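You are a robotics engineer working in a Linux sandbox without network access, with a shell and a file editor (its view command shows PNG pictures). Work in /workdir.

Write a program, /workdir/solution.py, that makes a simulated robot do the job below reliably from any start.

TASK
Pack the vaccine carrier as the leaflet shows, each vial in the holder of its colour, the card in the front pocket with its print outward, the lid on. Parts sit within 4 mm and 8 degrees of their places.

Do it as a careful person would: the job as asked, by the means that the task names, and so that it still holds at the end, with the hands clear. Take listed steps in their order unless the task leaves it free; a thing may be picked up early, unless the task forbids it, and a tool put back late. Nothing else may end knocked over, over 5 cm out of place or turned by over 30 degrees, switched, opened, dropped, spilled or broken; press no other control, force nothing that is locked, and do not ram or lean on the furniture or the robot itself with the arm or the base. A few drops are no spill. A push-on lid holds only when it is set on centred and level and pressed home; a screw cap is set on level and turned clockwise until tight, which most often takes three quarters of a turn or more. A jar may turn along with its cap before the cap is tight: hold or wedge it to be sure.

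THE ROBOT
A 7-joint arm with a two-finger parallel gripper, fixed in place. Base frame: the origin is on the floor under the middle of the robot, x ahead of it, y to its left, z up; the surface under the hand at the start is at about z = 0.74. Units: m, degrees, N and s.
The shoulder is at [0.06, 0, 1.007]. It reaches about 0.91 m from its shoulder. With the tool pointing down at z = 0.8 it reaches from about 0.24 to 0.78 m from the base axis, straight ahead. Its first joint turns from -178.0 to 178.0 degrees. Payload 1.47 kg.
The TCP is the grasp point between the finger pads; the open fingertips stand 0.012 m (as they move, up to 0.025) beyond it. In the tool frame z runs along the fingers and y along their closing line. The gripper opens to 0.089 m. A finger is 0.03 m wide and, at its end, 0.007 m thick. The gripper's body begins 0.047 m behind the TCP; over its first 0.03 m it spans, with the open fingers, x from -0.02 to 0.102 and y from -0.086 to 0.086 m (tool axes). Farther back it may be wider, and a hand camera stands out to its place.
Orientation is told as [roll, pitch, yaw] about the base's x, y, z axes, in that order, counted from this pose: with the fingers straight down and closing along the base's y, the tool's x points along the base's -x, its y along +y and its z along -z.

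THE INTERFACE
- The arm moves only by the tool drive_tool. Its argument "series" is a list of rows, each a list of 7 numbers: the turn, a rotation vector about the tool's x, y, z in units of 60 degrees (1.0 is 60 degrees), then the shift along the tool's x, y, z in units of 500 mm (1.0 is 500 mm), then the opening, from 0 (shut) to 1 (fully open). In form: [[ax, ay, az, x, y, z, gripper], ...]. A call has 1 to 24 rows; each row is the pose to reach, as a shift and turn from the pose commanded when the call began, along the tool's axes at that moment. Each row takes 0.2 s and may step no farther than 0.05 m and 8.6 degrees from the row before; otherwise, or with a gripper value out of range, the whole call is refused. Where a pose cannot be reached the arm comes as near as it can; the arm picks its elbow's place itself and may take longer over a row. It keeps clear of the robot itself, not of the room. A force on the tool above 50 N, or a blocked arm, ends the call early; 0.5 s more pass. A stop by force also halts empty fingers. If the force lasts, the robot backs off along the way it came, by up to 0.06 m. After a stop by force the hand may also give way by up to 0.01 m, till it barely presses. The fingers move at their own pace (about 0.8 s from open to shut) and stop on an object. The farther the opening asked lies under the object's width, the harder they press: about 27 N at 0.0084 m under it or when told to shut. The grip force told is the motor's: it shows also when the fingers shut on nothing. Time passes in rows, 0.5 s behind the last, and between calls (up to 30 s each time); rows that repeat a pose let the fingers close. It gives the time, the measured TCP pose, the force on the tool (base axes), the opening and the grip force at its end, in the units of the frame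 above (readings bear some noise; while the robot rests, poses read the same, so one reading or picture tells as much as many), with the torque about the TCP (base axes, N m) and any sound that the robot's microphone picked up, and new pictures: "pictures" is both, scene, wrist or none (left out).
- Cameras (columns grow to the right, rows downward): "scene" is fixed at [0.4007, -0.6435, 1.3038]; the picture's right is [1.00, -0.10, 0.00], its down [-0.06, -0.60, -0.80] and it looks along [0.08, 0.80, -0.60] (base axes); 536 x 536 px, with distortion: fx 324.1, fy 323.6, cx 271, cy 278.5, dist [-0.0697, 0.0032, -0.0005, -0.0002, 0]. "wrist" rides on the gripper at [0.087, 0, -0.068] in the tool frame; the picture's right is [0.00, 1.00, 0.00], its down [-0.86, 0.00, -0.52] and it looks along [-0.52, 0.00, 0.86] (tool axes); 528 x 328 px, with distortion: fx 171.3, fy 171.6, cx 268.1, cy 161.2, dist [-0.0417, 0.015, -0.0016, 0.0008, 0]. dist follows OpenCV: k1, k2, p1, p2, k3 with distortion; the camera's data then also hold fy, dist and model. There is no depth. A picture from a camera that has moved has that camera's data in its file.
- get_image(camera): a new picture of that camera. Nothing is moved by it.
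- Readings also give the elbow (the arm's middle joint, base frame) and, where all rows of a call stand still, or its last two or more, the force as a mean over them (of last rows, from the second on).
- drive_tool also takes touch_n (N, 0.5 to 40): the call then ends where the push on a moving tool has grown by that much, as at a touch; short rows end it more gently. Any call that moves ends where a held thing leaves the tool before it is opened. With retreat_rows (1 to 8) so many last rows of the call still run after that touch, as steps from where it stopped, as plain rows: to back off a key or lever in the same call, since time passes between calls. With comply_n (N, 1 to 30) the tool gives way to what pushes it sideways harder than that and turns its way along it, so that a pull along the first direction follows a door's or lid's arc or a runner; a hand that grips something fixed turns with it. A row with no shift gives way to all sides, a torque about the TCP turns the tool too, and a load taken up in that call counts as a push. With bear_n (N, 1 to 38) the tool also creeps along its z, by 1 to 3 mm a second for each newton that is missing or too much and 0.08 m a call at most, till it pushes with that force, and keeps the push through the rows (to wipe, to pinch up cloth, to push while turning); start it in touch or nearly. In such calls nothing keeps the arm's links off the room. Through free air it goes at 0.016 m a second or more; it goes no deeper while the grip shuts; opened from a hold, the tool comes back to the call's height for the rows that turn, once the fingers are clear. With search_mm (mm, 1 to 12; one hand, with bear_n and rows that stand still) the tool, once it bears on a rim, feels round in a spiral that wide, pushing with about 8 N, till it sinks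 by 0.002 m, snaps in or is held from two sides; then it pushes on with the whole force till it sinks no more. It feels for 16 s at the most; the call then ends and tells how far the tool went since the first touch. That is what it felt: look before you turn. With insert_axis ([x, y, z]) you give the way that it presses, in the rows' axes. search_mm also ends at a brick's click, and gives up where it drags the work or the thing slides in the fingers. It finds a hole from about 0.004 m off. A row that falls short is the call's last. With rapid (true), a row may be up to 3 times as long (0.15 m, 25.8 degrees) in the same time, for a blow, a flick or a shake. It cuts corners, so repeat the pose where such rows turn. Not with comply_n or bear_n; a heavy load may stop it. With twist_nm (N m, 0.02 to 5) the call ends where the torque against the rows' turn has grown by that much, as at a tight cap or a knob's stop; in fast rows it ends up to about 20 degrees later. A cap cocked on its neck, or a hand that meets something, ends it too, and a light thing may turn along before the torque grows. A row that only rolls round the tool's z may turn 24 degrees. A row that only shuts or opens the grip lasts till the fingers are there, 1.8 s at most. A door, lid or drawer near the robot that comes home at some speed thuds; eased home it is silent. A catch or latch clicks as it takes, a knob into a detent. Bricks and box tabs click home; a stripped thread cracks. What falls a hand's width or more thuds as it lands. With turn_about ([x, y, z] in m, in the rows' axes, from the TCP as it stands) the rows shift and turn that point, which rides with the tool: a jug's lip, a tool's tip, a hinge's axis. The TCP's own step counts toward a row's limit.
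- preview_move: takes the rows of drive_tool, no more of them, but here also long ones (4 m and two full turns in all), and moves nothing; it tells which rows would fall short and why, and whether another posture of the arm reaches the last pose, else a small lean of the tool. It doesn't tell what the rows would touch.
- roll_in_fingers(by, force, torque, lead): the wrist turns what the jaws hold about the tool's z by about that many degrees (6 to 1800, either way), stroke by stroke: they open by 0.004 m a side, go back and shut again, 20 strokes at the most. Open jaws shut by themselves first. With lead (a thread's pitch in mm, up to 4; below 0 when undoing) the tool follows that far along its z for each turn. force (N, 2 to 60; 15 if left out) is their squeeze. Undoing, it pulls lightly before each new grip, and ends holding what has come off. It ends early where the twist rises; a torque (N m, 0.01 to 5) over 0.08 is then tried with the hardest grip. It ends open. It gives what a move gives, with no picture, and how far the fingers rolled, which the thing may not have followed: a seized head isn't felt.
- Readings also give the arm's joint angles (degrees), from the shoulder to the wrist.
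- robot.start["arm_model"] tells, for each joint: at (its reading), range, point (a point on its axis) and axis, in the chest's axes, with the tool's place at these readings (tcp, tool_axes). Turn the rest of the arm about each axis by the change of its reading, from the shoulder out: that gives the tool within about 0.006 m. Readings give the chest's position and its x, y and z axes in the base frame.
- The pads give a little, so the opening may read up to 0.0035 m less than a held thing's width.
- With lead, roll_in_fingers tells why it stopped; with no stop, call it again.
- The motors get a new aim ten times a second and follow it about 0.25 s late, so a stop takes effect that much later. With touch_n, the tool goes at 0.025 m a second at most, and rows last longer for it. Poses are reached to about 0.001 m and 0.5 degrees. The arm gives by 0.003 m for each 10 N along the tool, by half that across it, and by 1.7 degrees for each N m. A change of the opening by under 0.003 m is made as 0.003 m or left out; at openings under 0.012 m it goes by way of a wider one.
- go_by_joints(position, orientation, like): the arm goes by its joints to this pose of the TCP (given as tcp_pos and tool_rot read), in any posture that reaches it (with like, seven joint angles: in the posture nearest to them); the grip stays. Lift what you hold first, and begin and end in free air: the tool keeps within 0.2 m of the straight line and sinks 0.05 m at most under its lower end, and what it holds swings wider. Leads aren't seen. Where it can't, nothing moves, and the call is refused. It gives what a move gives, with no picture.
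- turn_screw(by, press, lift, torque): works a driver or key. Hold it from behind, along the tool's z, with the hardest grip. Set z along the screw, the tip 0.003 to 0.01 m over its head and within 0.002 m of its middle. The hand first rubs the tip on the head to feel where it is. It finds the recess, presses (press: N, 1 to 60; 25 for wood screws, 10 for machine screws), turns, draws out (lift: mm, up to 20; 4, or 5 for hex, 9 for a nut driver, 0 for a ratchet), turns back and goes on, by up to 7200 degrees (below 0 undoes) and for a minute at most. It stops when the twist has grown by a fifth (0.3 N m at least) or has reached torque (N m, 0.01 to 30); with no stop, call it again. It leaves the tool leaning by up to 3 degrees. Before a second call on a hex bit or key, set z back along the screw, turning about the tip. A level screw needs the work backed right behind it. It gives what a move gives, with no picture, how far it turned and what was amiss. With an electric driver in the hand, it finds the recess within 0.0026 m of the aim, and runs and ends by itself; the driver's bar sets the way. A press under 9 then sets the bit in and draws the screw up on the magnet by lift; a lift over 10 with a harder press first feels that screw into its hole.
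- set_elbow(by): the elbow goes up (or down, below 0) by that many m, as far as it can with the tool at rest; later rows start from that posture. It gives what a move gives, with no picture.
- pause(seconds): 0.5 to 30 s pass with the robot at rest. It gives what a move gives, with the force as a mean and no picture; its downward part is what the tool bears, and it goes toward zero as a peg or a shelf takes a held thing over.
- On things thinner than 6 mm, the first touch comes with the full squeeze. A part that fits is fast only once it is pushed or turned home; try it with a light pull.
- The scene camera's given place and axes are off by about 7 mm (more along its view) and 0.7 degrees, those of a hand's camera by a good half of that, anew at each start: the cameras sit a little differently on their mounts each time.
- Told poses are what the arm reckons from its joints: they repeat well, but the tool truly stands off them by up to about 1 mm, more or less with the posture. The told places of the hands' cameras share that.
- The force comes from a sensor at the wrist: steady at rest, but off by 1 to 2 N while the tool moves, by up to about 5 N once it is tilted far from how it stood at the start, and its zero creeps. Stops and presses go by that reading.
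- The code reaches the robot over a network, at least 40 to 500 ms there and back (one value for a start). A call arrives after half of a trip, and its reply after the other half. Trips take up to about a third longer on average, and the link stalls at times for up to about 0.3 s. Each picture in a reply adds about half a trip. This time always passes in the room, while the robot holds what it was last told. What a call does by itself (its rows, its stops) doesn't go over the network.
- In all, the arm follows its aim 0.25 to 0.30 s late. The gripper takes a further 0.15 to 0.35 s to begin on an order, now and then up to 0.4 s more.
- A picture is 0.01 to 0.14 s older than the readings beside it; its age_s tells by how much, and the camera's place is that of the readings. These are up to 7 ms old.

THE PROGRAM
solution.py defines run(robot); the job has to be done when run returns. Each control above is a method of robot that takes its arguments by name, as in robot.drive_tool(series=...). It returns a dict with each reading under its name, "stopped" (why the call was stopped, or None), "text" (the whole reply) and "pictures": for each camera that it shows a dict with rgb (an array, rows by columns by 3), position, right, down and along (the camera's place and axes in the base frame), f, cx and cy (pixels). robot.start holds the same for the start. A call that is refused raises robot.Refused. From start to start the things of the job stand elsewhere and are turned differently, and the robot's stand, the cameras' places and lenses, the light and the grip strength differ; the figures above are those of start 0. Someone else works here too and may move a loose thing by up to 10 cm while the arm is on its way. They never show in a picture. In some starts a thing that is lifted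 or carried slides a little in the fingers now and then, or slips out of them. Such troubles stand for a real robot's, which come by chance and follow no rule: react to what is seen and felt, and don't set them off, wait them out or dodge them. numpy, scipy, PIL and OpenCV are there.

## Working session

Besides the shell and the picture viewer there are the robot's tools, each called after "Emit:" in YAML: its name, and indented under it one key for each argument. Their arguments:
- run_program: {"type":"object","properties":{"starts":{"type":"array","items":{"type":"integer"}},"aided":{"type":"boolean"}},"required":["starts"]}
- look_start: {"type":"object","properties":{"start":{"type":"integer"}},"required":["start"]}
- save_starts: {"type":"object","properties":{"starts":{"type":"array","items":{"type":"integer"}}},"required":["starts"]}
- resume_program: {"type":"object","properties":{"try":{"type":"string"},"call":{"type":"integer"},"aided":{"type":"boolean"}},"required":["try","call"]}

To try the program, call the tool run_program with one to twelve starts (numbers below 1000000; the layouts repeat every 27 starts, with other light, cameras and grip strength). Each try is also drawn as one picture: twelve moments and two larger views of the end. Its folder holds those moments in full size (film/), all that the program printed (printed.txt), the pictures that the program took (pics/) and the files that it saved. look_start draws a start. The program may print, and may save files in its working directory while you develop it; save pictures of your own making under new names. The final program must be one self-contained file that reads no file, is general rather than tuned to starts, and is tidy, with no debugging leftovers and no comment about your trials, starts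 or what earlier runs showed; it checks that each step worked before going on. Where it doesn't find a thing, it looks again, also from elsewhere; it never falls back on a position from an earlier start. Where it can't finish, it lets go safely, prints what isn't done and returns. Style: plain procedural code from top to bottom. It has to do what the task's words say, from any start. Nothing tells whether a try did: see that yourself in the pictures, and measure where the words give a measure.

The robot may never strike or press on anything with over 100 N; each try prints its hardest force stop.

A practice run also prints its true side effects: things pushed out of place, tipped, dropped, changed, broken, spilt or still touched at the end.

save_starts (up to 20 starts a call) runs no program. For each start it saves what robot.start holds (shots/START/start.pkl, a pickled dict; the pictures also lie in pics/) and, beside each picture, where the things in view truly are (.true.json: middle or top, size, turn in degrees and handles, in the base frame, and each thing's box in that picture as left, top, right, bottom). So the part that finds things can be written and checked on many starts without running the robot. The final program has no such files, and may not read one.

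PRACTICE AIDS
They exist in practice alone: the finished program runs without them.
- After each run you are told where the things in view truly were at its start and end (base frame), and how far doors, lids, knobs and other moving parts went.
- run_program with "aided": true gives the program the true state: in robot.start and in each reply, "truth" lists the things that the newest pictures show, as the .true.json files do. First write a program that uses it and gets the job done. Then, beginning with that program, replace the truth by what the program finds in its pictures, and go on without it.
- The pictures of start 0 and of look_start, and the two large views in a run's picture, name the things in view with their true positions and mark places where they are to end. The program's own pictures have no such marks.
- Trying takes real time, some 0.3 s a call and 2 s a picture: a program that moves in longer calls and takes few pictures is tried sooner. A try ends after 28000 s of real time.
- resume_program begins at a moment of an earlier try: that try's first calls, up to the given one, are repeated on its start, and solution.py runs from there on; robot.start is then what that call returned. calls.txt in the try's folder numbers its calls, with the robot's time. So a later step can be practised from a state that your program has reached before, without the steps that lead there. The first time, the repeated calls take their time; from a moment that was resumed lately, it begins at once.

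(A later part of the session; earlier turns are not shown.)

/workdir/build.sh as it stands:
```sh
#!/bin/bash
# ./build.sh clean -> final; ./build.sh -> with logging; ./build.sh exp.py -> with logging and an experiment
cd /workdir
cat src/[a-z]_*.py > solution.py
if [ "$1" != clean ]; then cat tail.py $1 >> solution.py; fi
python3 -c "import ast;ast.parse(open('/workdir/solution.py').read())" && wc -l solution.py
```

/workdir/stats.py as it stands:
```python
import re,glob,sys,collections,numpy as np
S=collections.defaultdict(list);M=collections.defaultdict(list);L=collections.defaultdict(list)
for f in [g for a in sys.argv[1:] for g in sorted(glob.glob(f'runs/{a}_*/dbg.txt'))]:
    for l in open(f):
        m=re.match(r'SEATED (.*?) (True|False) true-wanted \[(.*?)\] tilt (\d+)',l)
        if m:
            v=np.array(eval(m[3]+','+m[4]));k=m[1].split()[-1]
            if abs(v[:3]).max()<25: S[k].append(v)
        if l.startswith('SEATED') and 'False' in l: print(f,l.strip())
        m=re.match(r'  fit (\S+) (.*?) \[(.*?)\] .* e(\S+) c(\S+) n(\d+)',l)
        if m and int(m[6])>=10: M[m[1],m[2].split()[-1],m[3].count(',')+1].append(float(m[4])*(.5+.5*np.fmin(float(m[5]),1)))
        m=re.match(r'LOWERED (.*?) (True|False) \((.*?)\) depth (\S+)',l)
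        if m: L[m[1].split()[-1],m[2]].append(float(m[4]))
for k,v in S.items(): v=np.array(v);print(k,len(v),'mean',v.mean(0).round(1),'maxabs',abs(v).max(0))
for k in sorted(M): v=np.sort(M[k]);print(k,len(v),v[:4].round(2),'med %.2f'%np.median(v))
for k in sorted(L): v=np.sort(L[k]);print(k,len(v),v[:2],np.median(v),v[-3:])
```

```bash
cd /workdir && cat src/f_handle.py src/z_run.py; cat tail.py
```

```text
# ---------------------------------------------------------------- picking

FOAM_SQUEEZE = 0.86


def refit(thing, views, shift=0.004, height=0.002):
    """Updates a standing thing's pose from the pictures. Tells whether it is still seen there."""
    result = measure(thing, views, shift, height)
    if merit(result) > 0.45:
        thing['pose'] = result['pose']
    return merit(result) > 0.45


def lose(thing, why):
    forget(thing)
    raise RuntimeError(f"the {thing['kind']} {why}")


def sidestep(thing, distance):
    """The shift that lets the camera see a card's face rather than its edge."""
    return -distance * thing['pose'][:3, 0] * (thing['kind'] == 'card')


def fit_held(thing, view):
    """Fits a held thing to a picture. It may have slid down between the pads; the lid may also turn square to them."""
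    kind, pose = thing['kind'], thing['pose']
    poses, squash, freedom = [pose], np.eye(4), (0.001, 0.0005, 0.004, 0.7, 3, 1.5)
    if kind == 'cover':
        kind, freedom = 'held cover', (0.001, 0.0005, 0.004, 0.5, 0.5, 1)
        squash -= (1 - STATE['reply']['width'] / thing['grip']['width']) * np.diag(thing['grip']['tool'][:, 1] ** 2)
    if kind == 'lid':
        closing = STATE['tool'][:3, 1] @ pose[:3, :3]
        square = -np.degrees(np.arctan(closing[2] / closing[0]))
        poses += [pose @ frame(z=BAR, pitch=share * square) @ frame(z=-BAR) for share in (0.25, 0.5, 0.75, 1)]
        freedom = (0.003, 0.002, 0.004, 4, 5, 1.5)
    poses = [raised(pose, -slide) @ squash for slide in (0, 0.005, 0.01) for pose in poses]
    result = best_fit(kind, poses, [view], boxes_of(others(thing)), freedom, view['tool'] @ frame(z=0.015))
    return dict(result, pose=result['pose'] @ inv(squash))


def twist_of(pack, view):
    """How far a held pack has turned on its round cap: its print, shading and edges all run along its length."""
    eye = camera_of(view)[:3, 3]
    ahead, _, above = apply(inv(pack['pose']), eye)
    slant = max(0, abs(ahead) - 0.015) / (above - 0.045)
    face = np.linspace((0.015, 0, 0.045), (0.015, 0, 0.086), int(68 * slant), endpoint=False)
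    section = np.vstack([face, np.linspace((0.015, 0, 0.086), (-0.022, 0, 0.086), 62)]) * [np.sign(ahead), 1, 1]
    surface = section[:, None] + np.linspace((0, -0.057, 0), (0, 0.057, 0), 56)
    off_cap = (abs(surface[..., 1]) > 0.02) | (surface[..., 2] < 0.08)

    def streaks(twist):
        points = apply(pack['pose'] @ frame(yaw=twist), surface)
        shown = off_cap & ~hidden(eye, points.reshape(-1, 3), view['hand'], 0.003).reshape(off_cap.shape)
        shade = sample(view['rgb'], project(view, points)[0], cv2.INTER_CUBIC) @ RED
        return norm((np.clip(shade[2:] - shade[:-2], -4, 4) * shown[2:] * shown[:-2]).mean(1))

    return max(np.arange(-15, 15.1, 0.5), key=streaks)


def measure_hold(thing, view):
    """Notes how a held thing has slid or turned in the fingers. Tells whether it has, by enough to look again."""
    if thing['kind'] == 'pack':
        pose, least = thing['pose'] @ frame(yaw=twist_of(thing, view)), 0
    else:
        result = fit_held(thing, view)
        clear = result['edges'] > 0.45 if thing['kind'] == 'thermometer' else merit(result) > 0.7
        pose, least = result['pose'] if clear else thing['pose'], 0.002
    points = MODELS[thing['kind']]['edges'][:, POINT]
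    change = abs(apply(pose, points) - apply(thing['pose'], points)).max()
    if change > least:
        thing['pose'], thing['hold'] = pose, inv(view['tool']) @ pose
    return change > 0.002


def shut_on(grip):
    """Grips hard. Tells whether the fingers have stopped at the thing's width."""
    width = set_opening(grip['width'] - 0.012)
    return -0.006 < width - grip['width'] < 0.003 + abs(grip['roll']) / 3000


def shut_on_foam(grip):
    """Grips lightly. The fingers may bounce on foam at first; tells whether they have come to rest on it."""
    tool, calm = STATE['tool'], 0
    set_opening(FOAM_SQUEEZE * grip['width'])
    for _ in range(10):
        before = STATE['reply']['width']
        drive([tool] * 8)
        width = STATE['reply']['width']
        calm = 0 if STATE['reply']['stopped'] or abs(width - before) > 0.0006 else calm + 1
        if calm == 2:
            return width / grip['width'] > FOAM_SQUEEZE - 0.035 and feels_foam()
    return False


def pick(thing):
    """Looks at the thing from afar and from close by, grips it and lifts it clear."""
    grip = thing['grip']
    views = [watch(top_of(thing) + sidestep(thing, 0.10), 0.22, *coordinates(thing['pose'] @ grip['tool'])[3:])]
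    review(views[0], top_of(thing))
    if not refit(thing, views):
        lose(thing, 'is not where it was')
    set_opening(approach_opening(grip))
    travel(frame(*sidestep(thing, 0.05)) @ backed(thing['pose'] @ grip['tool'], 0.035))
    views.append(look())
    least = 0.55 if thing['kind'] == 'cover' else 0.42  # The grey cover has only its faint edges to show.
    if merit(measure(thing, views[1:])) < least or not refit(thing, views):
        lose(thing, 'is not where it was')
    glide(backed(thing['pose'] @ grip['tool'], 0.024))
    if glide(thing['pose'] @ grip['tool'], 0.003, touch_n=4):
        lose(thing, 'cannot be reached: the fingers met something')
    if not (shut_on_foam(grip) if thing['kind'] == 'cover' else shut_on(grip)):
        set_opening(approach_opening(grip))
        lose(thing, 'is not between the fingers as it should be')
    hold = inv(STATE['tool']) @ thing['pose']
    pinch = apply(hold @ grip['tool'], [0, 0, tip_length(grip['width'])])
    thing.update(hold=frame(y=-pinch[1]) @ hold, origin=thing['pose'])
    STATE['held'] = thing
    rise(0.015)


# ---------------------------------------------------------------- placing

SHIFTS = ((0, 0), (0, 0), (0.0015, 0), (-0.0015, 0), (0, 0.0015), (0, -0.0015))
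# How a part may lie when it has missed its seat, as shifts and turns about its middle.
MISSES = ((0, 0, 0), (0, 0, 0.009), (0.007, 0, 0, 0, -4), (-0.007, 0, 0, 0, 4), (0, 0.007, 0, 0, 0, 4), (0, -0.007, 0, 0, 0, -4))


def over(thing, place, height, shift=(0, 0)):
    """The tool pose that holds the thing over its seat, its underside at this height above the table."""
    seat = place['base']['pose'] @ frame(*shift) @ thing['grip']['seat']
    return raised(seat, STATE['table'] + height - seat[2, 3]) @ inv(thing['hold'])


def line_up(thing, place):
    """Brings the held thing to just above its place, measuring the carrier and the hold on the way."""
    for height in (0.014 + 0.003 * abs(thing['grip']['roll']), 0.014, 0.014, 0.014):
        travel(over(thing, place, RIM + height))
        view = look()
        slid = family(thing) not in ('vial', 'card') and measure_hold(thing, view)
        if track_carrier(view) and not slid and height == 0.014:
            break
    glide(over(thing, place, RIM + 0.014), 0.02)
    if place['entry'] < RIM:
        glide(over(thing, place, place['entry'] + 0.014), 0.02)
    if family(thing) == 'vial':
        refit(place['base'], [look()], 0.001, 0.0003)


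def lower(thing, place, shift):
    """Lowers the held thing by touch. Tells whether it came down to its seat."""
    floor = (place['base']['pose'] @ thing['grip']['seat'])[2, 3] - STATE['table'] + place['drop']
    way = [(shift[0] + aside, height, 0.002) for aside, height in place['detour']]
    way += [(shift[0], floor + 0.008, 0.003), (shift[0], floor - (0 if place['drop'] else 0.005), 0.001)]
    glide(over(thing, place, place['entry'] + 0.014, (way[0][0], shift[1])), 0.01)
    for x, height, pace in way:
        if glide(over(thing, place, height, (x, shift[1])), pace, touch_n=3.5):
            break
    return thing['pose'][2, 3] - STATE['table'] - floor < np.clip(place['entry'] - floor - 0.003, 0.005, 0.016)


def let_go(thing, pose):
    STATE['held'] = None
    thing['pose'] = pose
    set_opening(release_opening(thing['grip']))
    glide(backed(STATE['tool'], 0.025), 0.01)
    rise()


def put(thing, place):
    """Sets the held thing in its place; where it catches on an edge, it is tried a little to the side."""
    for shift in SHIFTS:
        line_up(thing, place)
        if lower(thing, place, shift):
            return let_go(thing, place['base']['pose'] @ place['pose'])
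        glide(raised(STATE['tool'], 0.012), 0.01)
    raise RuntimeError(f"the {thing['kind']} does not go into its place")


def put_back(thing):
    """Sets the held thing down, by touch, where it was taken from."""
    for x, y in SHIFTS:
        tool = thing['origin'] @ frame(x / 2, y / 2) @ inv(thing['hold'])
        travel(overhead(tool))
        if not glide(raised(tool, 0.01), 0.004, touch_n=4):
            glide(raised(tool, -0.008), 0.001, touch_n=3)
        if STATE['tool'][2, 3] < tool[2, 3] + 0.01:
            break
    let_go(thing, thing['origin'])


def seated(thing, place):
    """Tells whether the pictures show the thing in its place. A thing seen beside it keeps the pose that it is seen in."""
    kind, views = thing['kind'], []
    for turn in None, -80, 80:
        thing['pose'] = place['base']['pose'] @ place['pose']
        if turn or kind == 'card':
            point = top_of(thing) + sidestep(thing, 0.12)
            views.append(watch(point, 0.17, outward(point) + (turn or 100), 10))
        else:
            views.append(look())
        if not track_carrier(views[-1]):
            views = [look()]
        wanted = place['base']['pose'] @ place['pose']
        middle = wanted @ frame(z=height_of(thing) / 2)
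        poses = [middle @ frame(*miss) @ inv(middle) @ wanted for miss in MISSES]
        freedom = (0.003, 0.003, 0.002, 1.5, 1.5, 2 if MODELS[kind]['period'] else 0)
        result = best_fit(kind, poses, views, boxes_of(others(thing)), freedom, middle)
        error = inv(middle) @ result['pose'] @ inv(wanted) @ middle
        clear = merit(result) > (0.75 if kind == 'cover' and turn is None else 0.5)
        if clear and abs(error[:3, 3]).max() < 0.004 and max(tilt_of(error), abs(yaw_of(error))) < 7:
            thing['pose'] = wanted
            if family(thing) == 'holder':
                refit(thing, views, 0.002, 0.0003)
            return True
    thing['pose'] = result['pose']
    if merit(result) < 0.45:
        forget(thing)
    return False


def touch(tool):
    """Brings the shut fingers down on what lies at their tips in this tool pose."""
    set_opening(0)
    travel(raised(tool, 0.012))
    if not glide(raised(tool, -0.008), 0.001, touch_n=3):
        raise RuntimeError('the lid is not under the fingers')


def pull_back(lid, spot):
    """Slides a lid that is out of reach to a spot, with the shut fingers bearing on its top."""
    forget(lid)
    way = (spot - lid['pose'])[:3, 3] * [1, 1, 0]
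    point = apply(lid['pose'], [0, 0, 0.030]) + 0.105 * unit(way)
    tools = [grasp(0, point + [0, 0, dip(pitch)], outward(point), pitch)['tool'] for pitch in range(0, 46, 5)]
    touch(min(tools, key=lambda tool: effort(tool, 0, 0.02, boxes_of(others(lid)))))
    glide(raised(STATE['tool'], -0.002))
    glide(frame(*way) @ STATE['tool'], 0.005)
    rise()


def press(lid):
    """Pushes the lid home with the shut fingers on the middle of its handle."""
    touch(lid['pose'] @ grasp(0, (0, 0, height_of(lid)), 270, 0)['tool'])
    drive([STATE['tool']] * 15, bear_n=36, comply_n=3)
    drive([raised(STATE['tool'], 0.005 * row) for row in range(1, 11)])


# ---------------------------------------------------------------- the job

ATTEMPTS = 7
PACK_SLOTS = ((-0.0855, 0, 0), (0, -0.0855, 90), (0, 0.0855, 90), (0.0855, 0, 0))


def leaflet_steps():
    """What goes where, in the leaflet's order.

    The foam cover narrows in the grip and is let go a little above its posts, so that it has spread when it meets them.
    The lid comes down a little to the back, clear of the card."""
    steps = [(colour + ' holder', place_in('carrier', BAYS[colour], 0, PLATFORM, (0, 180), RAILS, range(-6, 7)))
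             for colour in ('orange', 'green')]
    steps += [(colour + ' vial', place_in(colour + ' holder', 0, y, 0.004, range(0, 360, 30), PLATFORM + 0.028))
              for colour in ('orange', 'green') for y in CELLS]
    steps += [('thermometer', place_in('carrier', 0, 0, PLATFORM, (0, 180), RAILS))]
    steps += [('pack', place_in('carrier', x, y, 0.020, (yaw, yaw + 180), RIM, detour=((0, CORNERS + 0.004),)))
              for x, y, yaw in PACK_SLOTS]
    return steps + [
        ('cover', place_in('carrier', 0, 0, POSTS, (0, 180), CORNERS, drop=0.015)),
        ('card', place_in('carrier', -0.1285, 0, 0.053, (0,), RIM, leans=(-1,), drop=0.002)),
        ('lid', place_in('carrier', 0, 0, RIM - 0.009, (0, 180), RIM, detour=((0.004, RIM + 0.0035), (0.0005, RIM + 0.0035))))]


def loose(kind):
    return [thing for thing in STATE['things'] if thing['kind'] == kind and not thing['packed']]


def on_carrier(thing):
    return thing['pose'][2, 3] > STATE['table'] + POSTS


def fallen_in(kind, place):
    """The part, if it was lost right above its place and is now seen in it."""
    wanted = place['base']['pose'] @ place['pose']
    if missing(kind) and any(norm(point[:2] - wanted[:2, 3]) < 0.01 for point in STATE['last places']):
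        thing = {'kind': kind, 'pose': wanted, 'packed': False}
        STATE['things'].append(thing)
        if seated(thing, place):
            return thing
    return None


def set_aside(thing):
    """Sets a part down on the nearest free spot where one of its sort stood at first, so that it can be gripped anew."""
    spots = [other['pose'] for other in STATE['first seen'] if family(other) == family(thing)]
    for spot in sorted(spots, key=lambda pose: norm(pose[:2, 3])):
        free = gap(moved(MODELS[thing['kind']]['boxes'], spot), boxes_of(others(thing))) > 0.005
        if free and norm((spot - thing['pose'])[:2, 3]) > 0.02:
            thing['grip'] = choose(thing, place_in({'pose': spot}, 0, 0, 0, (0, 180), height_of(thing)))
            if thing['grip']:
                pick(thing)
                thing['origin'] = spot @ thing['grip']['seat']
                return put_back(thing)
            if thing['kind'] == 'lid' and not on_carrier(thing):
                return pull_back(thing, spot)


def next_part(kind, place):
    """The nearest loose part of the kind that the hand can take to the place.

    A lid that lies askew on the carrier hides it, and goes back on the table first."""
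    if STATE['last places'] or not loose(kind):
        survey()
    parts = sorted(loose(kind), key=lambda thing: thing['pose'][0 if kind == 'pack' else 1, 3])
    if not parts:
        raise RuntimeError(f'no {kind} is to be seen')
    for thing in parts:
        thing['grip'] = choose(thing, place)
        if thing['grip'] and not (kind == 'lid' and on_carrier(thing)):
            return thing
    set_aside(parts[0])
    raise RuntimeError(f'the {kind} cannot go straight from where it stood to its place')


def pack(kind, place):
    """Puts one part of the kind in its place and checks that it is there."""
    place = dict(place, base=next(thing for thing in STATE['things'] if thing['kind'] == place['base']))
    thing = fallen_in(kind, place)
    if not thing:
        thing = next_part(kind, place)
        if kind == 'lid':  # The held lid hides the carrier.
            track_carrier(watch(top_of(place['base']), 0.2, 270, 20))
        pick(thing)
        put(thing, place)
    there = seated(thing, place)
    if there and kind == 'lid':
        press(thing)
        there = seated(thing, place)
    if not there:
        raise RuntimeError(f'the {kind} is not seen in its place')
    thing['packed'] = True


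def free_hand():
    """Gets the hand empty and clear of everything."""
    if STATE['held']:
        put_back(STATE['held'])
    if STATE['reply']['width'] > STATE['opening'] + 0.001:
        set_opening(STATE['reply']['width'] + 0.008)
    rise()


def persist(step, *arguments):
    """Runs a step, starting over with a free hand after each setback. Tells whether it worked."""
    for _ in range(ATTEMPTS):
        try:
            free_hand()
            step(*arguments)
            return True
        except (RuntimeError, STATE['robot'].Refused) as setback:
            print(f'Setback: {setback}.')
    return False


def begin(robot):
    STATE.update(robot=robot, things=[], held=None, mount=np.eye(4), table=0.74, opening=FULL_OPENING, headroom=0.025,
                 awkward=True, shoulder=np.add(robot.start['chest position'], robot.start['arm_model']['point'][1]))
    STATE['last places'] = []
    note(robot.start)
    STATE['camera'] = apply(inv(STATE['tool']), robot.start['pictures']['wrist']['position'])


def run(robot):
    begin(robot)
    steps = leaflet_steps()
    if persist(find_carrier) and persist(survey):
        STATE['first seen'] = [dict(thing) for thing in STATE['things']]
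        while steps and persist(pack, *steps[0]):
            steps.pop(0)
    persist(travel, frame(*HOME) @ DOWN)
    print('Not done: ' + ', '.join(kind for kind, _ in steps) + '.' if steps else 'The carrier is packed.')


# ======== dev logging
import pickle as _pk, time as _tm, traceback as _tb, copy as _cp, builtins as _bi
_LOG=[];_TXT=[];_N=[1];_TR=[None]
def dbg(*a): _TXT.append(' '.join(str(x) for x in a))
def print(*a): dbg('PRINT',*a);_bi.print(*a)
def ps(T): return '(%.4f %.4f %.4f y%.1f t%.1f)'%(*T[:3,3],yaw_of(T),tilt_of(T))
def rs(r): return ps(r['pose'])+' e%.2f c%.2f n%d'%(r['edges'],r['colour'],r['seen'])
def _snapstate(): return _cp.deepcopy({k:v for k,v in STATE.items() if k not in('robot','reply')})
def _centre(h): return apply(h['pose'],[0,0,height_of(h)/2])
def _true(h):
    if not _TR[0]: return None
    word={'cover':'cover','pack':'pack','card':'card','lid':'lid','vial':'capped','holder':'holder','thermometer':'thermo','carrier':'vaccine carrier'}[family(h)]
    T=[t for t in _TR[0] if word in t['name'] or (word=='cover' and 'pad' in t['name'])]
    return min(T,key=lambda t:norm(np.array(t['centre'])-_centre(h))) if T else None
def look():
    r=STATE['robot'].get_image(camera='wrist');pic=r['pictures']['wrist']
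    v=make_view(pic,STATE['tool'],STATE['reply']['width']);v['id']=len(_LOG)
    who='/'.join(f.name for f in _tb.extract_stack()[-5:-1] if f.name not in('run','_run0','<module>','w','pack','persist'))
    small=dict(pic,rgb=cv2.imencode('.jpg',np.asarray(pic['rgb'],np.uint8)[:,:,::-1],[cv2.IMWRITE_JPEG_QUALITY,96,cv2.IMWRITE_JPEG_SAMPLING_FACTOR,cv2.IMWRITE_JPEG_SAMPLING_FACTOR_444])[1])
    T=r.get('truth');_TR[0]=T['things'] if isinstance(T,dict) else T
    _LOG.append(dict(pic=small,tool=STATE['tool'],width=STATE['reply']['width'],state=_snapstate(),who=who,truth=_TR[0],call=_N[0]))
    dbg('LOOK',v['id'],who,'call',_N[0],np.round(coordinates(STATE['tool']),3).tolist(),'q',np.round(STATE['reply']['joint angles']).astype(int).tolist())
    _N[0]+=1
    h=STATE['held'];t=h and _true(h)
    if t: dbg('  TRUTH',h['kind'],t['name'],'tool-frame diff',np.round((np.array(t['centre'])-_centre(h))@STATE['tool'][:3,:3]*1000,1).tolist(),'tilt',t['tilt'],'w',STATE['reply']['width'])
    return v
_drive0=drive
def drive(poses,**o):
    try: return _drive0(poses,**o)
    finally:
        r=STATE['reply'];_N[0]+=1;err=norm(STATE['tool'][:3,3]-poses[-1][:3,3])
        if r['stopped'] or err>.003 or o or norm(r['contact_force'])>6: dbg('  drive',_N[0]-1,o,'t',r['time_s'],'stop',(r['stopped'] or '')[:60],'err %.4f'%err,r['tcp_pos'],'F',r['contact_force'],'w',r['width'],r['joint angles'] if err>.003 and not r['stopped'] else '')
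        if STATE['held'] and STATE['held']['kind']=='cover': dbg('  foam w',r['width'],'gf',r['gripper_force'])
        for l in r['text'].split('\n'):
            if any(w in l.lower() for w in ('sound','hear','click','thud')): dbg('  SOUND',_N[0]-1,l)
_fit0=fit
def fit(kind,pose,views,*a,**k):
    r=_fit0(kind,pose,views,*a,**k)
    st=_tb.extract_stack();who=st[-3 if st[-2].name=='measure' else -2].name
    if who not in('search','best_fit','<genexpr>') and (who!='review' or (merit(r)<.45 and r['seen']>.3*len(MODELS[kind]['edges']))):
        d=inv(pose)@r['pose']
        dbg('  fit',who,kind,[v.get('id') for v in views],rs(r),'d',np.round(d[:3,3]*1000,1).tolist(),np.round(Rotation.from_matrix(d[:3,:3]).as_rotvec(degrees=True),1).tolist())
    return r
_bf0=best_fit
def best_fit(kind,poses,views,*a):
    r=_bf0(kind,poses,views,*a);d=inv(poses[0])@r['pose']
    dbg('  fit',_tb.extract_stack()[-2].name,kind,[v.get('id') for v in views],rs(r),'d',np.round(d[:3,3]*1000,1).tolist(),np.round(Rotation.from_matrix(d[:3,:3]).as_rotvec(degrees=True),1).tolist())
    return r
def _wrap(name,before=None,after=None):
    f=globals()[name]
    def w(*a,**k):
        if before: before(*a,**k)
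        r=f(*a,**k)
        if after: after(r,*a,**k)
        return r
    globals()[name]=w
def _count(*a): _N[0]+=1
_wrap('unwind',lambda: dbg('UNWIND') if STATE['awkward'] or abs(STATE['reply']['joint angles'][2])>80 else None)
_wrap('search',None,lambda r,kind,views,*a,**k: dbg('  search',kind,[v.get('id') for v in views],'; '.join(rs(x) for x in r)))
_wrap('choose',None,lambda c,t,p: dbg('PLAN',t['kind'],*(['effort %.1f'%c['effort'],np.round(coordinates(t['pose']@c['tool']),3).tolist(),np.round(coordinates(p['base']['pose']@c['seat']@c['tool']),3).tolist()] if c else ['NONE'])))
_wrap('twist_of',None,lambda r,t,v: dbg('  twist',r,'true',_true(t) and round(wrap(_true(t)['yaw']-90-yaw_of(t['pose']),180),1)))
_wrap('pick',None,lambda r,t: dbg('PICKED',t['kind'],STATE['reply']['width'],STATE['reply']['gripper_force'],STATE['reply']['contact_force']))
_wrap('lower',None,lambda r,t,p,s: dbg('LOWERED',t['kind'],r,s,'depth %.1f'%(1000*(t['pose']-p['base']['pose']@t['grip']['seat'])[2,3]),STATE['reply']['contact_force'],ps(inv(p['base']['pose'])@t['pose'])))
def _seated(r,t,p):
    q=_true(t);s=''
    if q: s='true-wanted %s tilt %s'%(np.round((np.array(q['centre'])-apply(p['base']['pose']@p['pose'],[0,0,height_of(t)/2]))@STATE['carrier']['pose'][:3,:3]*1000,1).tolist(),q['tilt'])
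    dbg('SEATED',t['kind'],r,s)
_wrap('seated',None,_seated)
_run0=run
def run(robot):
    t=_tm.process_time()
    try: globals().get('experiment',_run0)(robot)
    except Exception: print(_tb.format_exc())
    dbg('END cpu %.0f time'%(_tm.process_time()-t),STATE['reply']['time_s'],'calls',_N[0],'pics',len(_LOG))
    _pk.dump(dict(log=_LOG,end=_snapstate()),open('log.pkl','wb'));open('dbg.txt','w').write('\n'.join(_TXT)+'\n')
    _bi.print(_TXT[-1])
```

```bash
cd /workdir && ./build.sh && df -h . | tail -1 && du -sh runs
```

```text
1387 solution.py
/dev/vda        252G  4.0G   78G   5% /
1.9G	runs
```

Emit:
run_program:
  starts: [2009,2010,2011,2012,2013,2014,2015,2016,2017,2018,2019,2020]
  aided: true

```text
start 2009: the program ran to its end; ended at 950 s after 483 calls; force stops 0; side effects: none; picture: runs/043_start2009/film.png
truly, at the start (base frame, m): vaccine carrier middle [0.713, 0.146, 0.814], turned -91.0 degrees; coolant pack middle [0.572, -0.085, 0.799], turned -90.0 degrees; coolant pack middle [0.634, -0.085, 0.799], turned -90.0 degrees; coolant pack middle [0.696, -0.085, 0.799], turned -90.0 degrees; coolant pack middle [0.758, -0.085, 0.799], turned -90.0 degrees; green vial holder middle [0.592, 0.558, 0.758], turned -90.0 degrees; green-capped vial middle [0.536, 0.61, 0.767], turned -120.0 degrees; green-capped vial middle [0.537, 0.499, 0.767], turned -95.0 degrees; green-capped vial middle [0.537, 0.462, 0.767], turned -70.0 degrees; green-capped vial middle [0.537, 0.388, 0.767], turned -45.0 degrees; orange vial holder middle [0.592, 0.402, 0.758], turned -90.0 degrees; orange-capped vial middle [0.537, 0.573, 0.767], turned -120.0 degrees; orange-capped vial middle [0.537, 0.536, 0.767], turned -95.0 degrees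; orange-capped vial middle [0.537, 0.425, 0.767], turned -70.0 degrees; orange-capped vial middle [0.537, 0.351, 0.767], turned -45.0 degrees; carrier thermometer middle [0.584, -0.188, 0.769], turned -11.0 degrees
truly, at the end (base frame, m): vaccine carrier middle [0.713, 0.146, 0.814], turned -91.0 degrees; record card middle [0.588, 0.149, 0.848], turned -91.0 degrees; carrier lid middle [0.716, 0.145, 0.911], turned -92.0 degrees
The carrier is packed.
END cpu 17 time 950.1 calls 483 pics 94

start 2010: the program ran to its end; ended at 1116 s after 502 calls; force stops 0; side effects: none; picture: runs/043_start2010/film.png
truly, at the start (base frame, m): vaccine carrier middle [0.65, 0.098, 0.814], turned -93.0 degrees; coolant pack middle [0.522, -0.135, 0.799], turned -90.0 degrees; coolant pack middle [0.584, -0.135, 0.799], turned -90.0 degrees; coolant pack middle [0.646, -0.135, 0.799], turned -90.0 degrees; coolant pack middle [0.708, -0.135, 0.799], turned -90.0 degrees; green vial holder middle [0.545, 0.499, 0.758], turned -90.0 degrees; green-capped vial middle [0.49, 0.551, 0.767], turned -120.0 degrees; green-capped vial middle [0.491, 0.44, 0.767], turned -95.0 degrees; green-capped vial middle [0.491, 0.403, 0.767], turned -70.0 degrees; green-capped vial middle [0.491, 0.329, 0.767], turned -45.0 degrees; orange vial holder middle [0.546, 0.343, 0.758], turned -90.0 degrees; orange-capped vial middle [0.49, 0.514, 0.767], turned -120.0 degrees; orange-capped vial middle [0.49, 0.477, 0.767], turned -95.0 degrees; orange-capped vial middle [0.491, 0.366, 0.767], turned -70.0 degrees; orange-capped vial middle [0.491, 0.292, 0.767], turned -45.0 degrees; carrier thermometer middle [0.563, -0.255, 0.769], turned -90.0 degrees
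truly, at the end (base frame, m): vaccine carrier middle [0.65, 0.098, 0.814], turned -93.0 degrees; record card middle [0.526, 0.104, 0.848], turned -93.0 degrees; carrier lid middle [0.653, 0.097, 0.911], turned -93.0 degrees
Setback: the pack slipped out of the fingers.
The carrier is packed.
END cpu 20 time 1116.0 calls 502 pics 99

start 2011: the program ran to its end; ended at 952 s after 484 calls; force stops 0; side effects: none; picture: runs/043_start2011/film.png
truly, at the start (base frame, m): vaccine carrier middle [0.603, 0.094, 0.814], turned -88.0 degrees; coolant pack middle [0.472, -0.135, 0.799], turned -90.0 degrees; coolant pack middle [0.534, -0.135, 0.799], turned -90.0 degrees; coolant pack middle [0.596, -0.135, 0.799], turned -90.0 degrees; coolant pack middle [0.658, -0.135, 0.799], turned -90.0 degrees; green vial holder middle [0.482, 0.488, 0.758], turned -90.0 degrees; green-capped vial middle [0.427, 0.54, 0.767], turned -120.0 degrees; green-capped vial middle [0.427, 0.429, 0.767], turned -95.0 degrees; green-capped vial middle [0.427, 0.392, 0.767], turned -70.0 degrees; green-capped vial middle [0.427, 0.318, 0.767], turned -45.0 degrees; orange vial holder middle [0.482, 0.332, 0.758], turned -90.0 degrees; orange-capped vial middle [0.427, 0.503, 0.767], turned -120.0 degrees; orange-capped vial middle [0.427, 0.466, 0.767], turned -95.0 degrees; orange-capped vial middle [0.427, 0.355, 0.767], turned -70.0 degrees; orange-capped vial middle [0.427, 0.281, 0.767], turned -45.0 degrees; carrier thermometer middle [0.505, -0.243, 0.769], turned -47.0 degrees
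truly, at the end (base frame, m): vaccine carrier middle [0.603, 0.094, 0.814], turned -88.0 degrees; record card middle [0.478, 0.089, 0.848], turned -88.0 degrees; carrier lid middle [0.606, 0.094, 0.911], turned -88.0 degrees
The carrier is packed.
END cpu 19 time 952.1 calls 484 pics 93

start 2012: the program ran to its end; ended at 997 s after 489 calls; force stops 0; side effects: none; picture: runs/043_start2012/film.png
truly, at the start (base frame, m): vaccine carrier middle [0.605, 0.1, 0.814], turned -90.0 degrees; coolant pack middle [0.472, -0.135, 0.799], turned -90.0 degrees; coolant pack middle [0.534, -0.135, 0.799], turned -90.0 degrees; coolant pack middle [0.596, -0.135, 0.799], turned -90.0 degrees; coolant pack middle [0.658, -0.135, 0.799], turned -90.0 degrees; green vial holder middle [0.487, 0.5, 0.758], turned -92.0 degrees; green-capped vial middle [0.434, 0.554, 0.767], turned -122.0 degrees; green-capped vial middle [0.43, 0.443, 0.767], turned -97.0 degrees; green-capped vial middle [0.429, 0.406, 0.767], turned -72.0 degrees; green-capped vial middle [0.426, 0.332, 0.767], turned -47.0 degrees; orange vial holder middle [0.482, 0.344, 0.758], turned -92.0 degrees; orange-capped vial middle [0.433, 0.517, 0.767], turned -122.0 degrees; orange-capped vial middle [0.432, 0.48, 0.767], turned -97.0 degrees; orange-capped vial middle [0.428, 0.369, 0.767], turned -72.0 degrees; orange-capped vial middle [0.425, 0.295, 0.767], turned -47.0 degrees; carrier thermometer middle [0.514, -0.275, 0.769], turned 69.0 degrees
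truly, at the end (base frame, m): vaccine carrier middle [0.605, 0.1, 0.814], turned -90.0 degrees; record card middle [0.48, 0.1, 0.848], turned -90.0 degrees; carrier lid middle [0.608, 0.1, 0.911], turned -90.0 degrees
Setback: the cover is not where it was.
The carrier is packed.
END cpu 19 time 997.1 calls 489 pics 97

start 2013: the program ran to its end; ended at 1081 s after 580 calls; force stops 0; side effects: none; picture: runs/043_start2013/film.png
truly, at the start (base frame, m): vaccine carrier middle [0.595, 0.154, 0.814], turned -87.0 degrees; coolant pack middle [0.472, -0.085, 0.799], turned -90.0 degrees; coolant pack middle [0.534, -0.085, 0.799], turned -90.0 degrees; coolant pack middle [0.596, -0.085, 0.799], turned -90.0 degrees; coolant pack middle [0.658, -0.085, 0.799], turned -90.0 degrees; green vial holder middle [0.487, 0.571, 0.758], turned -91.0 degrees; green-capped vial middle [0.433, 0.624, 0.767], turned -121.0 degrees; green-capped vial middle [0.431, 0.513, 0.767], turned -96.0 degrees; green-capped vial middle [0.431, 0.476, 0.767], turned -71.0 degrees; green-capped vial middle [0.43, 0.402, 0.767], turned -46.0 degrees; orange vial holder middle [0.485, 0.415, 0.758], turned -91.0 degrees; orange-capped vial middle [0.433, 0.587, 0.767], turned -121.0 degrees; orange-capped vial middle [0.432, 0.55, 0.767], turned -96.0 degrees; orange-capped vial middle [0.43, 0.439, 0.767], turned -71.0 degrees; orange-capped vial middle [0.429, 0.365, 0.767], turned -46.0 degrees; carrier thermometer middle [0.513, -0.188, 0.769], turned 159.0 degrees
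truly, at the end (base frame, m): vaccine carrier middle [0.595, 0.154, 0.814], turned -87.0 degrees; record card middle [0.47, 0.148, 0.848], turned -87.0 degrees; carrier lid middle [0.598, 0.154, 0.911], turned -87.0 degrees; coolant tray middle [0.565, -0.165, 0.757], turned -90.0 degrees
Setback: the orange holder does not go into its place.
Setback: the green holder cannot be reached: the fingers met something.
The carrier is packed.
END cpu 21 time 1081.4 calls 580 pics 108

start 2014: the program ran to its end; ended at 1156 s after 576 calls; force stops 0; side effects: none; picture: runs/043_start2014/film.png
truly, at the start (base frame, m): vaccine carrier middle [0.69, 0.153, 0.814], turned -93.0 degrees; coolant pack middle [0.572, -0.085, 0.799], turned -90.0 degrees; coolant pack middle [0.634, -0.085, 0.799], turned -90.0 degrees; coolant pack middle [0.696, -0.085, 0.799], turned -90.0 degrees; coolant pack middle [0.758, -0.085, 0.799], turned -90.0 degrees; green vial holder middle [0.582, 0.538, 0.758], turned -90.0 degrees; green-capped vial middle [0.527, 0.59, 0.767], turned -120.0 degrees; green-capped vial middle [0.527, 0.479, 0.767], turned -95.0 degrees; green-capped vial middle [0.527, 0.442, 0.767], turned -70.0 degrees; green-capped vial middle [0.527, 0.368, 0.767], turned -45.0 degrees; orange vial holder middle [0.582, 0.382, 0.758], turned -90.0 degrees; orange-capped vial middle [0.527, 0.553, 0.767], turned -120.0 degrees; orange-capped vial middle [0.527, 0.516, 0.767], turned -95.0 degrees; orange-capped vial middle [0.527, 0.405, 0.767], turned -70.0 degrees; orange-capped vial middle [0.527, 0.331, 0.767], turned -45.0 degrees; carrier thermometer middle [0.604, -0.248, 0.769], turned 129.0 degrees
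truly, at the end (base frame, m): vaccine carrier middle [0.69, 0.153, 0.814], turned -93.0 degrees; record card middle [0.565, 0.159, 0.848], turned -93.0 degrees; carrier lid middle [0.693, 0.153, 0.911], turned -93.0 degrees
Setback: the green holder does not go into its place.
Setback: the green holder slipped out of the fingers.
The carrier is packed.
END cpu 20 time 1156.0 calls 576 pics 108

start 2015: the program ran to its end; ended at 1087 s after 487 calls; force stops 0; side effects: none; picture: runs/043_start2015/film.png
truly, at the start (base frame, m): vaccine carrier middle [0.6, 0.096, 0.814], turned -88.0 degrees; coolant pack middle [0.472, -0.135, 0.799], turned -90.0 degrees; coolant pack middle [0.534, -0.135, 0.799], turned -90.0 degrees; coolant pack middle [0.596, -0.135, 0.799], turned -90.0 degrees; coolant pack middle [0.658, -0.135, 0.799], turned -90.0 degrees; green vial holder middle [0.483, 0.483, 0.758], turned -92.0 degrees; green-capped vial middle [0.43, 0.537, 0.767], turned -122.0 degrees; green-capped vial middle [0.426, 0.426, 0.767], turned -97.0 degrees; green-capped vial middle [0.425, 0.389, 0.767], turned -72.0 degrees; green-capped vial middle [0.422, 0.316, 0.767], turned -47.0 degrees; orange vial holder middle [0.477, 0.327, 0.758], turned -92.0 degrees; orange-capped vial middle [0.429, 0.5, 0.767], turned -122.0 degrees; orange-capped vial middle [0.427, 0.463, 0.767], turned -97.0 degrees; orange-capped vial middle [0.423, 0.353, 0.767], turned -72.0 degrees; orange-capped vial middle [0.42, 0.279, 0.767], turned -47.0 degrees; carrier thermometer middle [0.504, -0.241, 0.769], turned -164.0 degrees
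truly, at the end (base frame, m): vaccine carrier middle [0.6, 0.096, 0.814], turned -88.0 degrees; record card middle [0.476, 0.091, 0.848], turned -88.0 degrees; carrier lid middle [0.603, 0.096, 0.911], turned -88.0 degrees
The carrier is packed.
END cpu 19 time 1086.7 calls 487 pics 93

start 2016: the program ran to its end; ended at 1108 s after 585 calls; force stops 0; side effects: none; picture: runs/043_start2016/film.png
truly, at the start (base frame, m): vaccine carrier middle [0.664, 0.099, 0.814], turned -88.0 degrees; coolant pack middle [0.522, -0.135, 0.799], turned -90.0 degrees; coolant pack middle [0.584, -0.135, 0.799], turned -90.0 degrees; coolant pack middle [0.646, -0.135, 0.799], turned -90.0 degrees; coolant pack middle [0.708, -0.135, 0.799], turned -90.0 degrees; green vial holder middle [0.539, 0.506, 0.758], turned -90.0 degrees; green-capped vial middle [0.484, 0.558, 0.767], turned -120.0 degrees; green-capped vial middle [0.485, 0.447, 0.767], turned -95.0 degrees; green-capped vial middle [0.485, 0.41, 0.767], turned -70.0 degrees; green-capped vial middle [0.485, 0.336, 0.767], turned -45.0 degrees; orange vial holder middle [0.54, 0.35, 0.758], turned -90.0 degrees; orange-capped vial middle [0.484, 0.521, 0.767], turned -120.0 degrees; orange-capped vial middle [0.485, 0.484, 0.767], turned -95.0 degrees; orange-capped vial middle [0.485, 0.373, 0.767], turned -70.0 degrees; orange-capped vial middle [0.485, 0.299, 0.767], turned -45.0 degrees; carrier thermometer middle [0.516, -0.24, 0.769], turned 102.0 degrees
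truly, at the end (base frame, m): vaccine carrier middle [0.664, 0.098, 0.814], turned -88.0 degrees; record card middle [0.539, 0.096, 0.848], turned -88.0 degrees; carrier lid middle [0.667, 0.098, 0.911], turned -88.0 degrees
Setback: the pack slipped out of the fingers.
The carrier is packed.
END cpu 25 time 1108.3 calls 584 pics 111

start 2017: the program ran to its end; ended at 992 s after 526 calls; force stops 0; side effects: none; picture: runs/043_start2017/film.png
truly, at the start (base frame, m): vaccine carrier middle [0.679, 0.044, 0.814], turned -88.0 degrees; coolant pack middle [0.572, -0.185, 0.799], turned -90.0 degrees; coolant pack middle [0.634, -0.185, 0.799], turned -90.0 degrees; coolant pack middle [0.696, -0.185, 0.799], turned -90.0 degrees; coolant pack middle [0.758, -0.185, 0.799], turned -90.0 degrees; green vial holder middle [0.591, 0.439, 0.758], turned -89.0 degrees; green-capped vial middle [0.535, 0.49, 0.767], turned -119.0 degrees; green-capped vial middle [0.537, 0.379, 0.767], turned -94.0 degrees; green-capped vial middle [0.537, 0.342, 0.767], turned -69.0 degrees; green-capped vial middle [0.538, 0.268, 0.767], turned -44.0 degrees; orange vial holder middle [0.593, 0.283, 0.758], turned -89.0 degrees; orange-capped vial middle [0.536, 0.453, 0.767], turned -119.0 degrees; orange-capped vial middle [0.536, 0.416, 0.767], turned -94.0 degrees; orange-capped vial middle [0.538, 0.305, 0.767], turned -69.0 degrees; orange-capped vial middle [0.539, 0.231, 0.767], turned -44.0 degrees; carrier thermometer middle [0.613, -0.377, 0.769], turned -117.0 degrees
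truly, at the end (base frame, m): vaccine carrier middle [0.679, 0.044, 0.814], turned -88.0 degrees; record card middle [0.554, 0.039, 0.848], turned -88.0 degrees; carrier lid middle [0.682, 0.045, 0.911], turned -88.0 degrees
Setback: the orange holder slipped out of the fingers.
Setback: the orange holder slipped out of the fingers.
The carrier is packed.
END cpu 20 time 991.9 calls 525 pics 104

start 2018: the program ran to its end; ended at 963 s after 508 calls; force stops 0; side effects: none; picture: runs/043_start2018/film.png
truly, at the start (base frame, m): vaccine carrier middle [0.675, 0.156, 0.814], turned -91.0 degrees; coolant pack middle [0.572, -0.085, 0.799], turned -90.0 degrees; coolant pack middle [0.634, -0.085, 0.799], turned -90.0 degrees; coolant pack middle [0.696, -0.085, 0.799], turned -90.0 degrees; coolant pack middle [0.758, -0.085, 0.799], turned -90.0 degrees; green vial holder middle [0.585, 0.544, 0.758], turned -88.0 degrees; green-capped vial middle [0.528, 0.595, 0.767], turned -118.0 degrees; green-capped vial middle [0.531, 0.484, 0.767], turned -93.0 degrees; green-capped vial middle [0.532, 0.447, 0.767], turned -68.0 degrees; green-capped vial middle [0.535, 0.373, 0.767], turned -43.0 degrees; orange vial holder middle [0.589, 0.388, 0.758], turned -88.0 degrees; orange-capped vial middle [0.529, 0.558, 0.767], turned -118.0 degrees; orange-capped vial middle [0.53, 0.521, 0.767], turned -93.0 degrees; orange-capped vial middle [0.534, 0.41, 0.767], turned -68.0 degrees; orange-capped vial middle [0.536, 0.336, 0.767], turned -43.0 degrees; carrier thermometer middle [0.508, -0.114, 0.765], turned -97.0 degrees
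truly, at the end (base frame, m): vaccine carrier middle [0.675, 0.156, 0.814], turned -91.0 degrees; record card middle [0.552, 0.159, 0.848], turned -91.0 degrees; carrier lid middle [0.678, 0.155, 0.911], turned -91.0 degrees
Setback: the green holder slipped out of the fingers.
Setback: it found no way there; nothing moved.
The carrier is packed.
END cpu 19 time 962.9 calls 506 pics 99

start 2019: the program ran to its end; ended at 966 s after 532 calls; force stops 0; side effects: none; picture: runs/043_start2019/film.png
truly, at the start (base frame, m): vaccine carrier middle [0.597, 0.099, 0.814], turned -93.0 degrees; coolant pack middle [0.522, -0.135, 0.799], turned -90.0 degrees; coolant pack middle [0.584, -0.135, 0.799], turned -90.0 degrees; coolant pack middle [0.646, -0.135, 0.799], turned -90.0 degrees; coolant pack middle [0.708, -0.135, 0.799], turned -90.0 degrees; green vial holder middle [0.532, 0.488, 0.758], turned -90.0 degrees; green-capped vial middle [0.477, 0.54, 0.767], turned -120.0 degrees; green-capped vial middle [0.477, 0.429, 0.767], turned -95.0 degrees; green-capped vial middle [0.477, 0.392, 0.767], turned -70.0 degrees; green-capped vial middle [0.477, 0.318, 0.767], turned -45.0 degrees; orange vial holder middle [0.532, 0.332, 0.758], turned -90.0 degrees; orange-capped vial middle [0.477, 0.503, 0.767], turned -120.0 degrees; orange-capped vial middle [0.477, 0.466, 0.767], turned -95.0 degrees; orange-capped vial middle [0.477, 0.355, 0.767], turned -70.0 degrees; orange-capped vial middle [0.477, 0.281, 0.767], turned -45.0 degrees; carrier thermometer middle [0.563, -0.255, 0.769], turned -90.0 degrees
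truly, at the end (base frame, m): vaccine carrier middle [0.597, 0.099, 0.814], turned -93.0 degrees; record card middle [0.472, 0.105, 0.848], turned -93.0 degrees; carrier lid middle [0.6, 0.098, 0.911], turned -93.0 degrees
The carrier is packed.
END cpu 21 time 965.7 calls 532 pics 101

start 2020: the program ran to its end; ended at 1097 s after 479 calls; force stops 0; side effects: none; picture: runs/043_start2020/film.png
truly, at the start (base frame, m): vaccine carrier middle [0.661, 0.054, 0.814], turned -91.0 degrees; coolant pack middle [0.522, -0.185, 0.799], turned -90.0 degrees; coolant pack middle [0.584, -0.185, 0.799], turned -90.0 degrees; coolant pack middle [0.646, -0.185, 0.799], turned -90.0 degrees; coolant pack middle [0.708, -0.185, 0.799], turned -90.0 degrees; green vial holder middle [0.541, 0.454, 0.758], turned -91.0 degrees; green-capped vial middle [0.486, 0.507, 0.767], turned -121.0 degrees; green-capped vial middle [0.484, 0.396, 0.767], turned -96.0 degrees; green-capped vial middle [0.484, 0.359, 0.767], turned -71.0 degrees; green-capped vial middle [0.482, 0.285, 0.767], turned -46.0 degrees; orange vial holder middle [0.538, 0.298, 0.758], turned -91.0 degrees; orange-capped vial middle [0.486, 0.47, 0.767], turned -121.0 degrees; orange-capped vial middle [0.485, 0.433, 0.767], turned -96.0 degrees; orange-capped vial middle [0.483, 0.322, 0.767], turned -71.0 degrees; orange-capped vial middle [0.482, 0.248, 0.767], turned -46.0 degrees; carrier thermometer middle [0.563, -0.305, 0.769], turned -90.0 degrees
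truly, at the end (base frame, m): vaccine carrier middle [0.661, 0.054, 0.814], turned -91.0 degrees; record card middle [0.536, 0.055, 0.848], turned -91.0 degrees; carrier lid middle [0.664, 0.054, 0.911], turned -91.0 degrees
The carrier is packed.
END cpu 19 time 1097.1 calls 479 pics 92
```

```bash
cd /workdir && python3 stats.py 043 2>&1 | tail -60
```

```text
holder 24 mean [-0.1 -0.1  0.8  0. ] maxabs [2.3 2.6 2.1 0. ]
vial 96 mean [-0.  -0.5 -0.1  0. ] maxabs [2.7 3.1 1.3 0. ]
thermometer 12 mean [-0.3 -0.2  0.6  0. ] maxabs [2.5 2.5 1.6 0. ]
pack 48 mean [ 0.2 -0.2 -0.4  0. ] maxabs [2.1 3.1 1.  0. ]
cover 3 mean [ 0.4 -0.3  0.3  0. ] maxabs [0.8 1.3 0.7 0. ]
card 2 mean [-0.2 -1.8 -0.4  2. ] maxabs [0.7 2.  0.8 2. ]
lid 4 mean [-0.2 -0.1 -0.5  0. ] maxabs [1.  0.4 0.8 0. ]
('find_carrier', 'carrier', 6) 24 [0.69 0.94 0.94 0.95] med 0.96
('fit_held', 'cover', 1) 17 [0.86 0.86 0.86 0.86] med 0.89
('fit_held', 'holder', 1) 48 [0.84 0.84 0.86 0.86] med 0.97
('fit_held', 'lid', 1) 18 [0.85 0.89 0.89 0.89] med 0.93
('fit_held', 'thermometer', 1) 14 [0.5  0.62 0.66 0.69] med 0.73
('pick', 'card', 1) 12 [0.77 0.89 0.91 0.91] med 0.92
('pick', 'cover', 1) 13 [0.25 0.78 0.82 0.83] med 0.85
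('pick', 'holder', 1) 31 [0.91 0.92 0.95 0.95] med 0.99
('pick', 'lid', 1) 12 [0.9  0.92 0.92 0.92] med 0.95
('pick', 'pack', 1) 50 [0.67 0.67 0.68 0.68] med 0.85
('pick', 'thermometer', 1) 12 [0.7  0.84 0.84 0.86] med 0.98
('pick', 'vial', 1) 96 [0.74 0.8  0.8  0.81] med 0.89
('refit', 'card', 1) 12 [0.84 0.89 0.89 0.91] med 0.91
('refit', 'card', 2) 12 [0.61 0.86 0.9  0.9 ] med 0.92
('refit', 'cover', 1) 13 [0.86 0.89 0.89 0.9 ] med 0.91
('refit', 'cover', 2) 12 [0.68 0.76 0.83 0.84] med 0.88
('refit', 'holder', 1) 144 [0.83 0.85 0.85 0.88] med 1.00
('refit', 'holder', 2) 31 [0.94 0.94 0.95 0.96] med 0.99
('refit', 'lid', 1) 12 [0.98 0.99 0.99 1.  ] med 1.00
('refit', 'lid', 2) 12 [0.73 0.88 0.93 0.93] med 0.96
('refit', 'pack', 1) 50 [0.55 0.55 0.61 0.68] med 0.89
('refit', 'pack', 2) 50 [0.68 0.7  0.7  0.71] med 0.82
('refit', 'thermometer', 1) 12 [0.86 0.92 0.98 1.  ] med 1.00
('refit', 'thermometer', 2) 12 [0.78 0.83 0.83 0.89] med 0.93
('refit', 'vial', 1) 96 [0.74 0.75 0.75 0.78] med 0.86
('refit', 'vial', 2) 96 [0.77 0.78 0.79 0.8 ] med 0.87
('review', 'vial', 1) 2 [0.43 0.44] med 0.44
('seated', 'card', 1) 12 [0.94 0.94 0.94 0.97] med 1.00
('seated', 'cover', 1) 12 [0.92 0.93 0.94 0.94] med 0.96
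('seated', 'holder', 1) 24 [0.95 0.96 0.97 0.97] med 1.00
('seated', 'lid', 1) 24 [0.91 0.92 0.93 0.95] med 1.00
('seated', 'pack', 1) 48 [0.8  0.82 0.83 0.83] med 0.92
('seated', 'pack', 2) 2 [0.79 0.83] med 0.81
('seated', 'thermometer', 1) 12 [0.9  0.94 0.94 0.94] med 1.00
('seated', 'vial', 1) 96 [0.56 0.61 0.62 0.62] med 0.85
('track_carrier', 'carrier', 1) 465 [0.67 0.74 0.82 0.85] med 1.00
('card', 'True') 12 [1.7 1.9] 3.15 [ 7.4 13.8 16.8]
('cover', 'True') 12 [14.6 14.7] 15.0 [15.5 15.5 15.6]
('holder', 'False') 24 [10.5 10.5] 10.95 [12.6 14.5 14.6]
('holder', 'True') 24 [0.7 1.1] 1.6 [2.  2.1 2.1]
('lid', 'True') 12 [-0.8 -0.7] -0.1 [0.2 0.3 0.4]
('pack', 'True') 48 [-2.2 -2. ] -0.3 [3.  4.6 8.5]
('thermometer', 'True') 12 [-1.  -0.3] 0.6499999999999999 [1.5 1.6 1.9]
('vial', 'True') 96 [-2. -2.] 0.0 [1.2 1.6 1.7]
```

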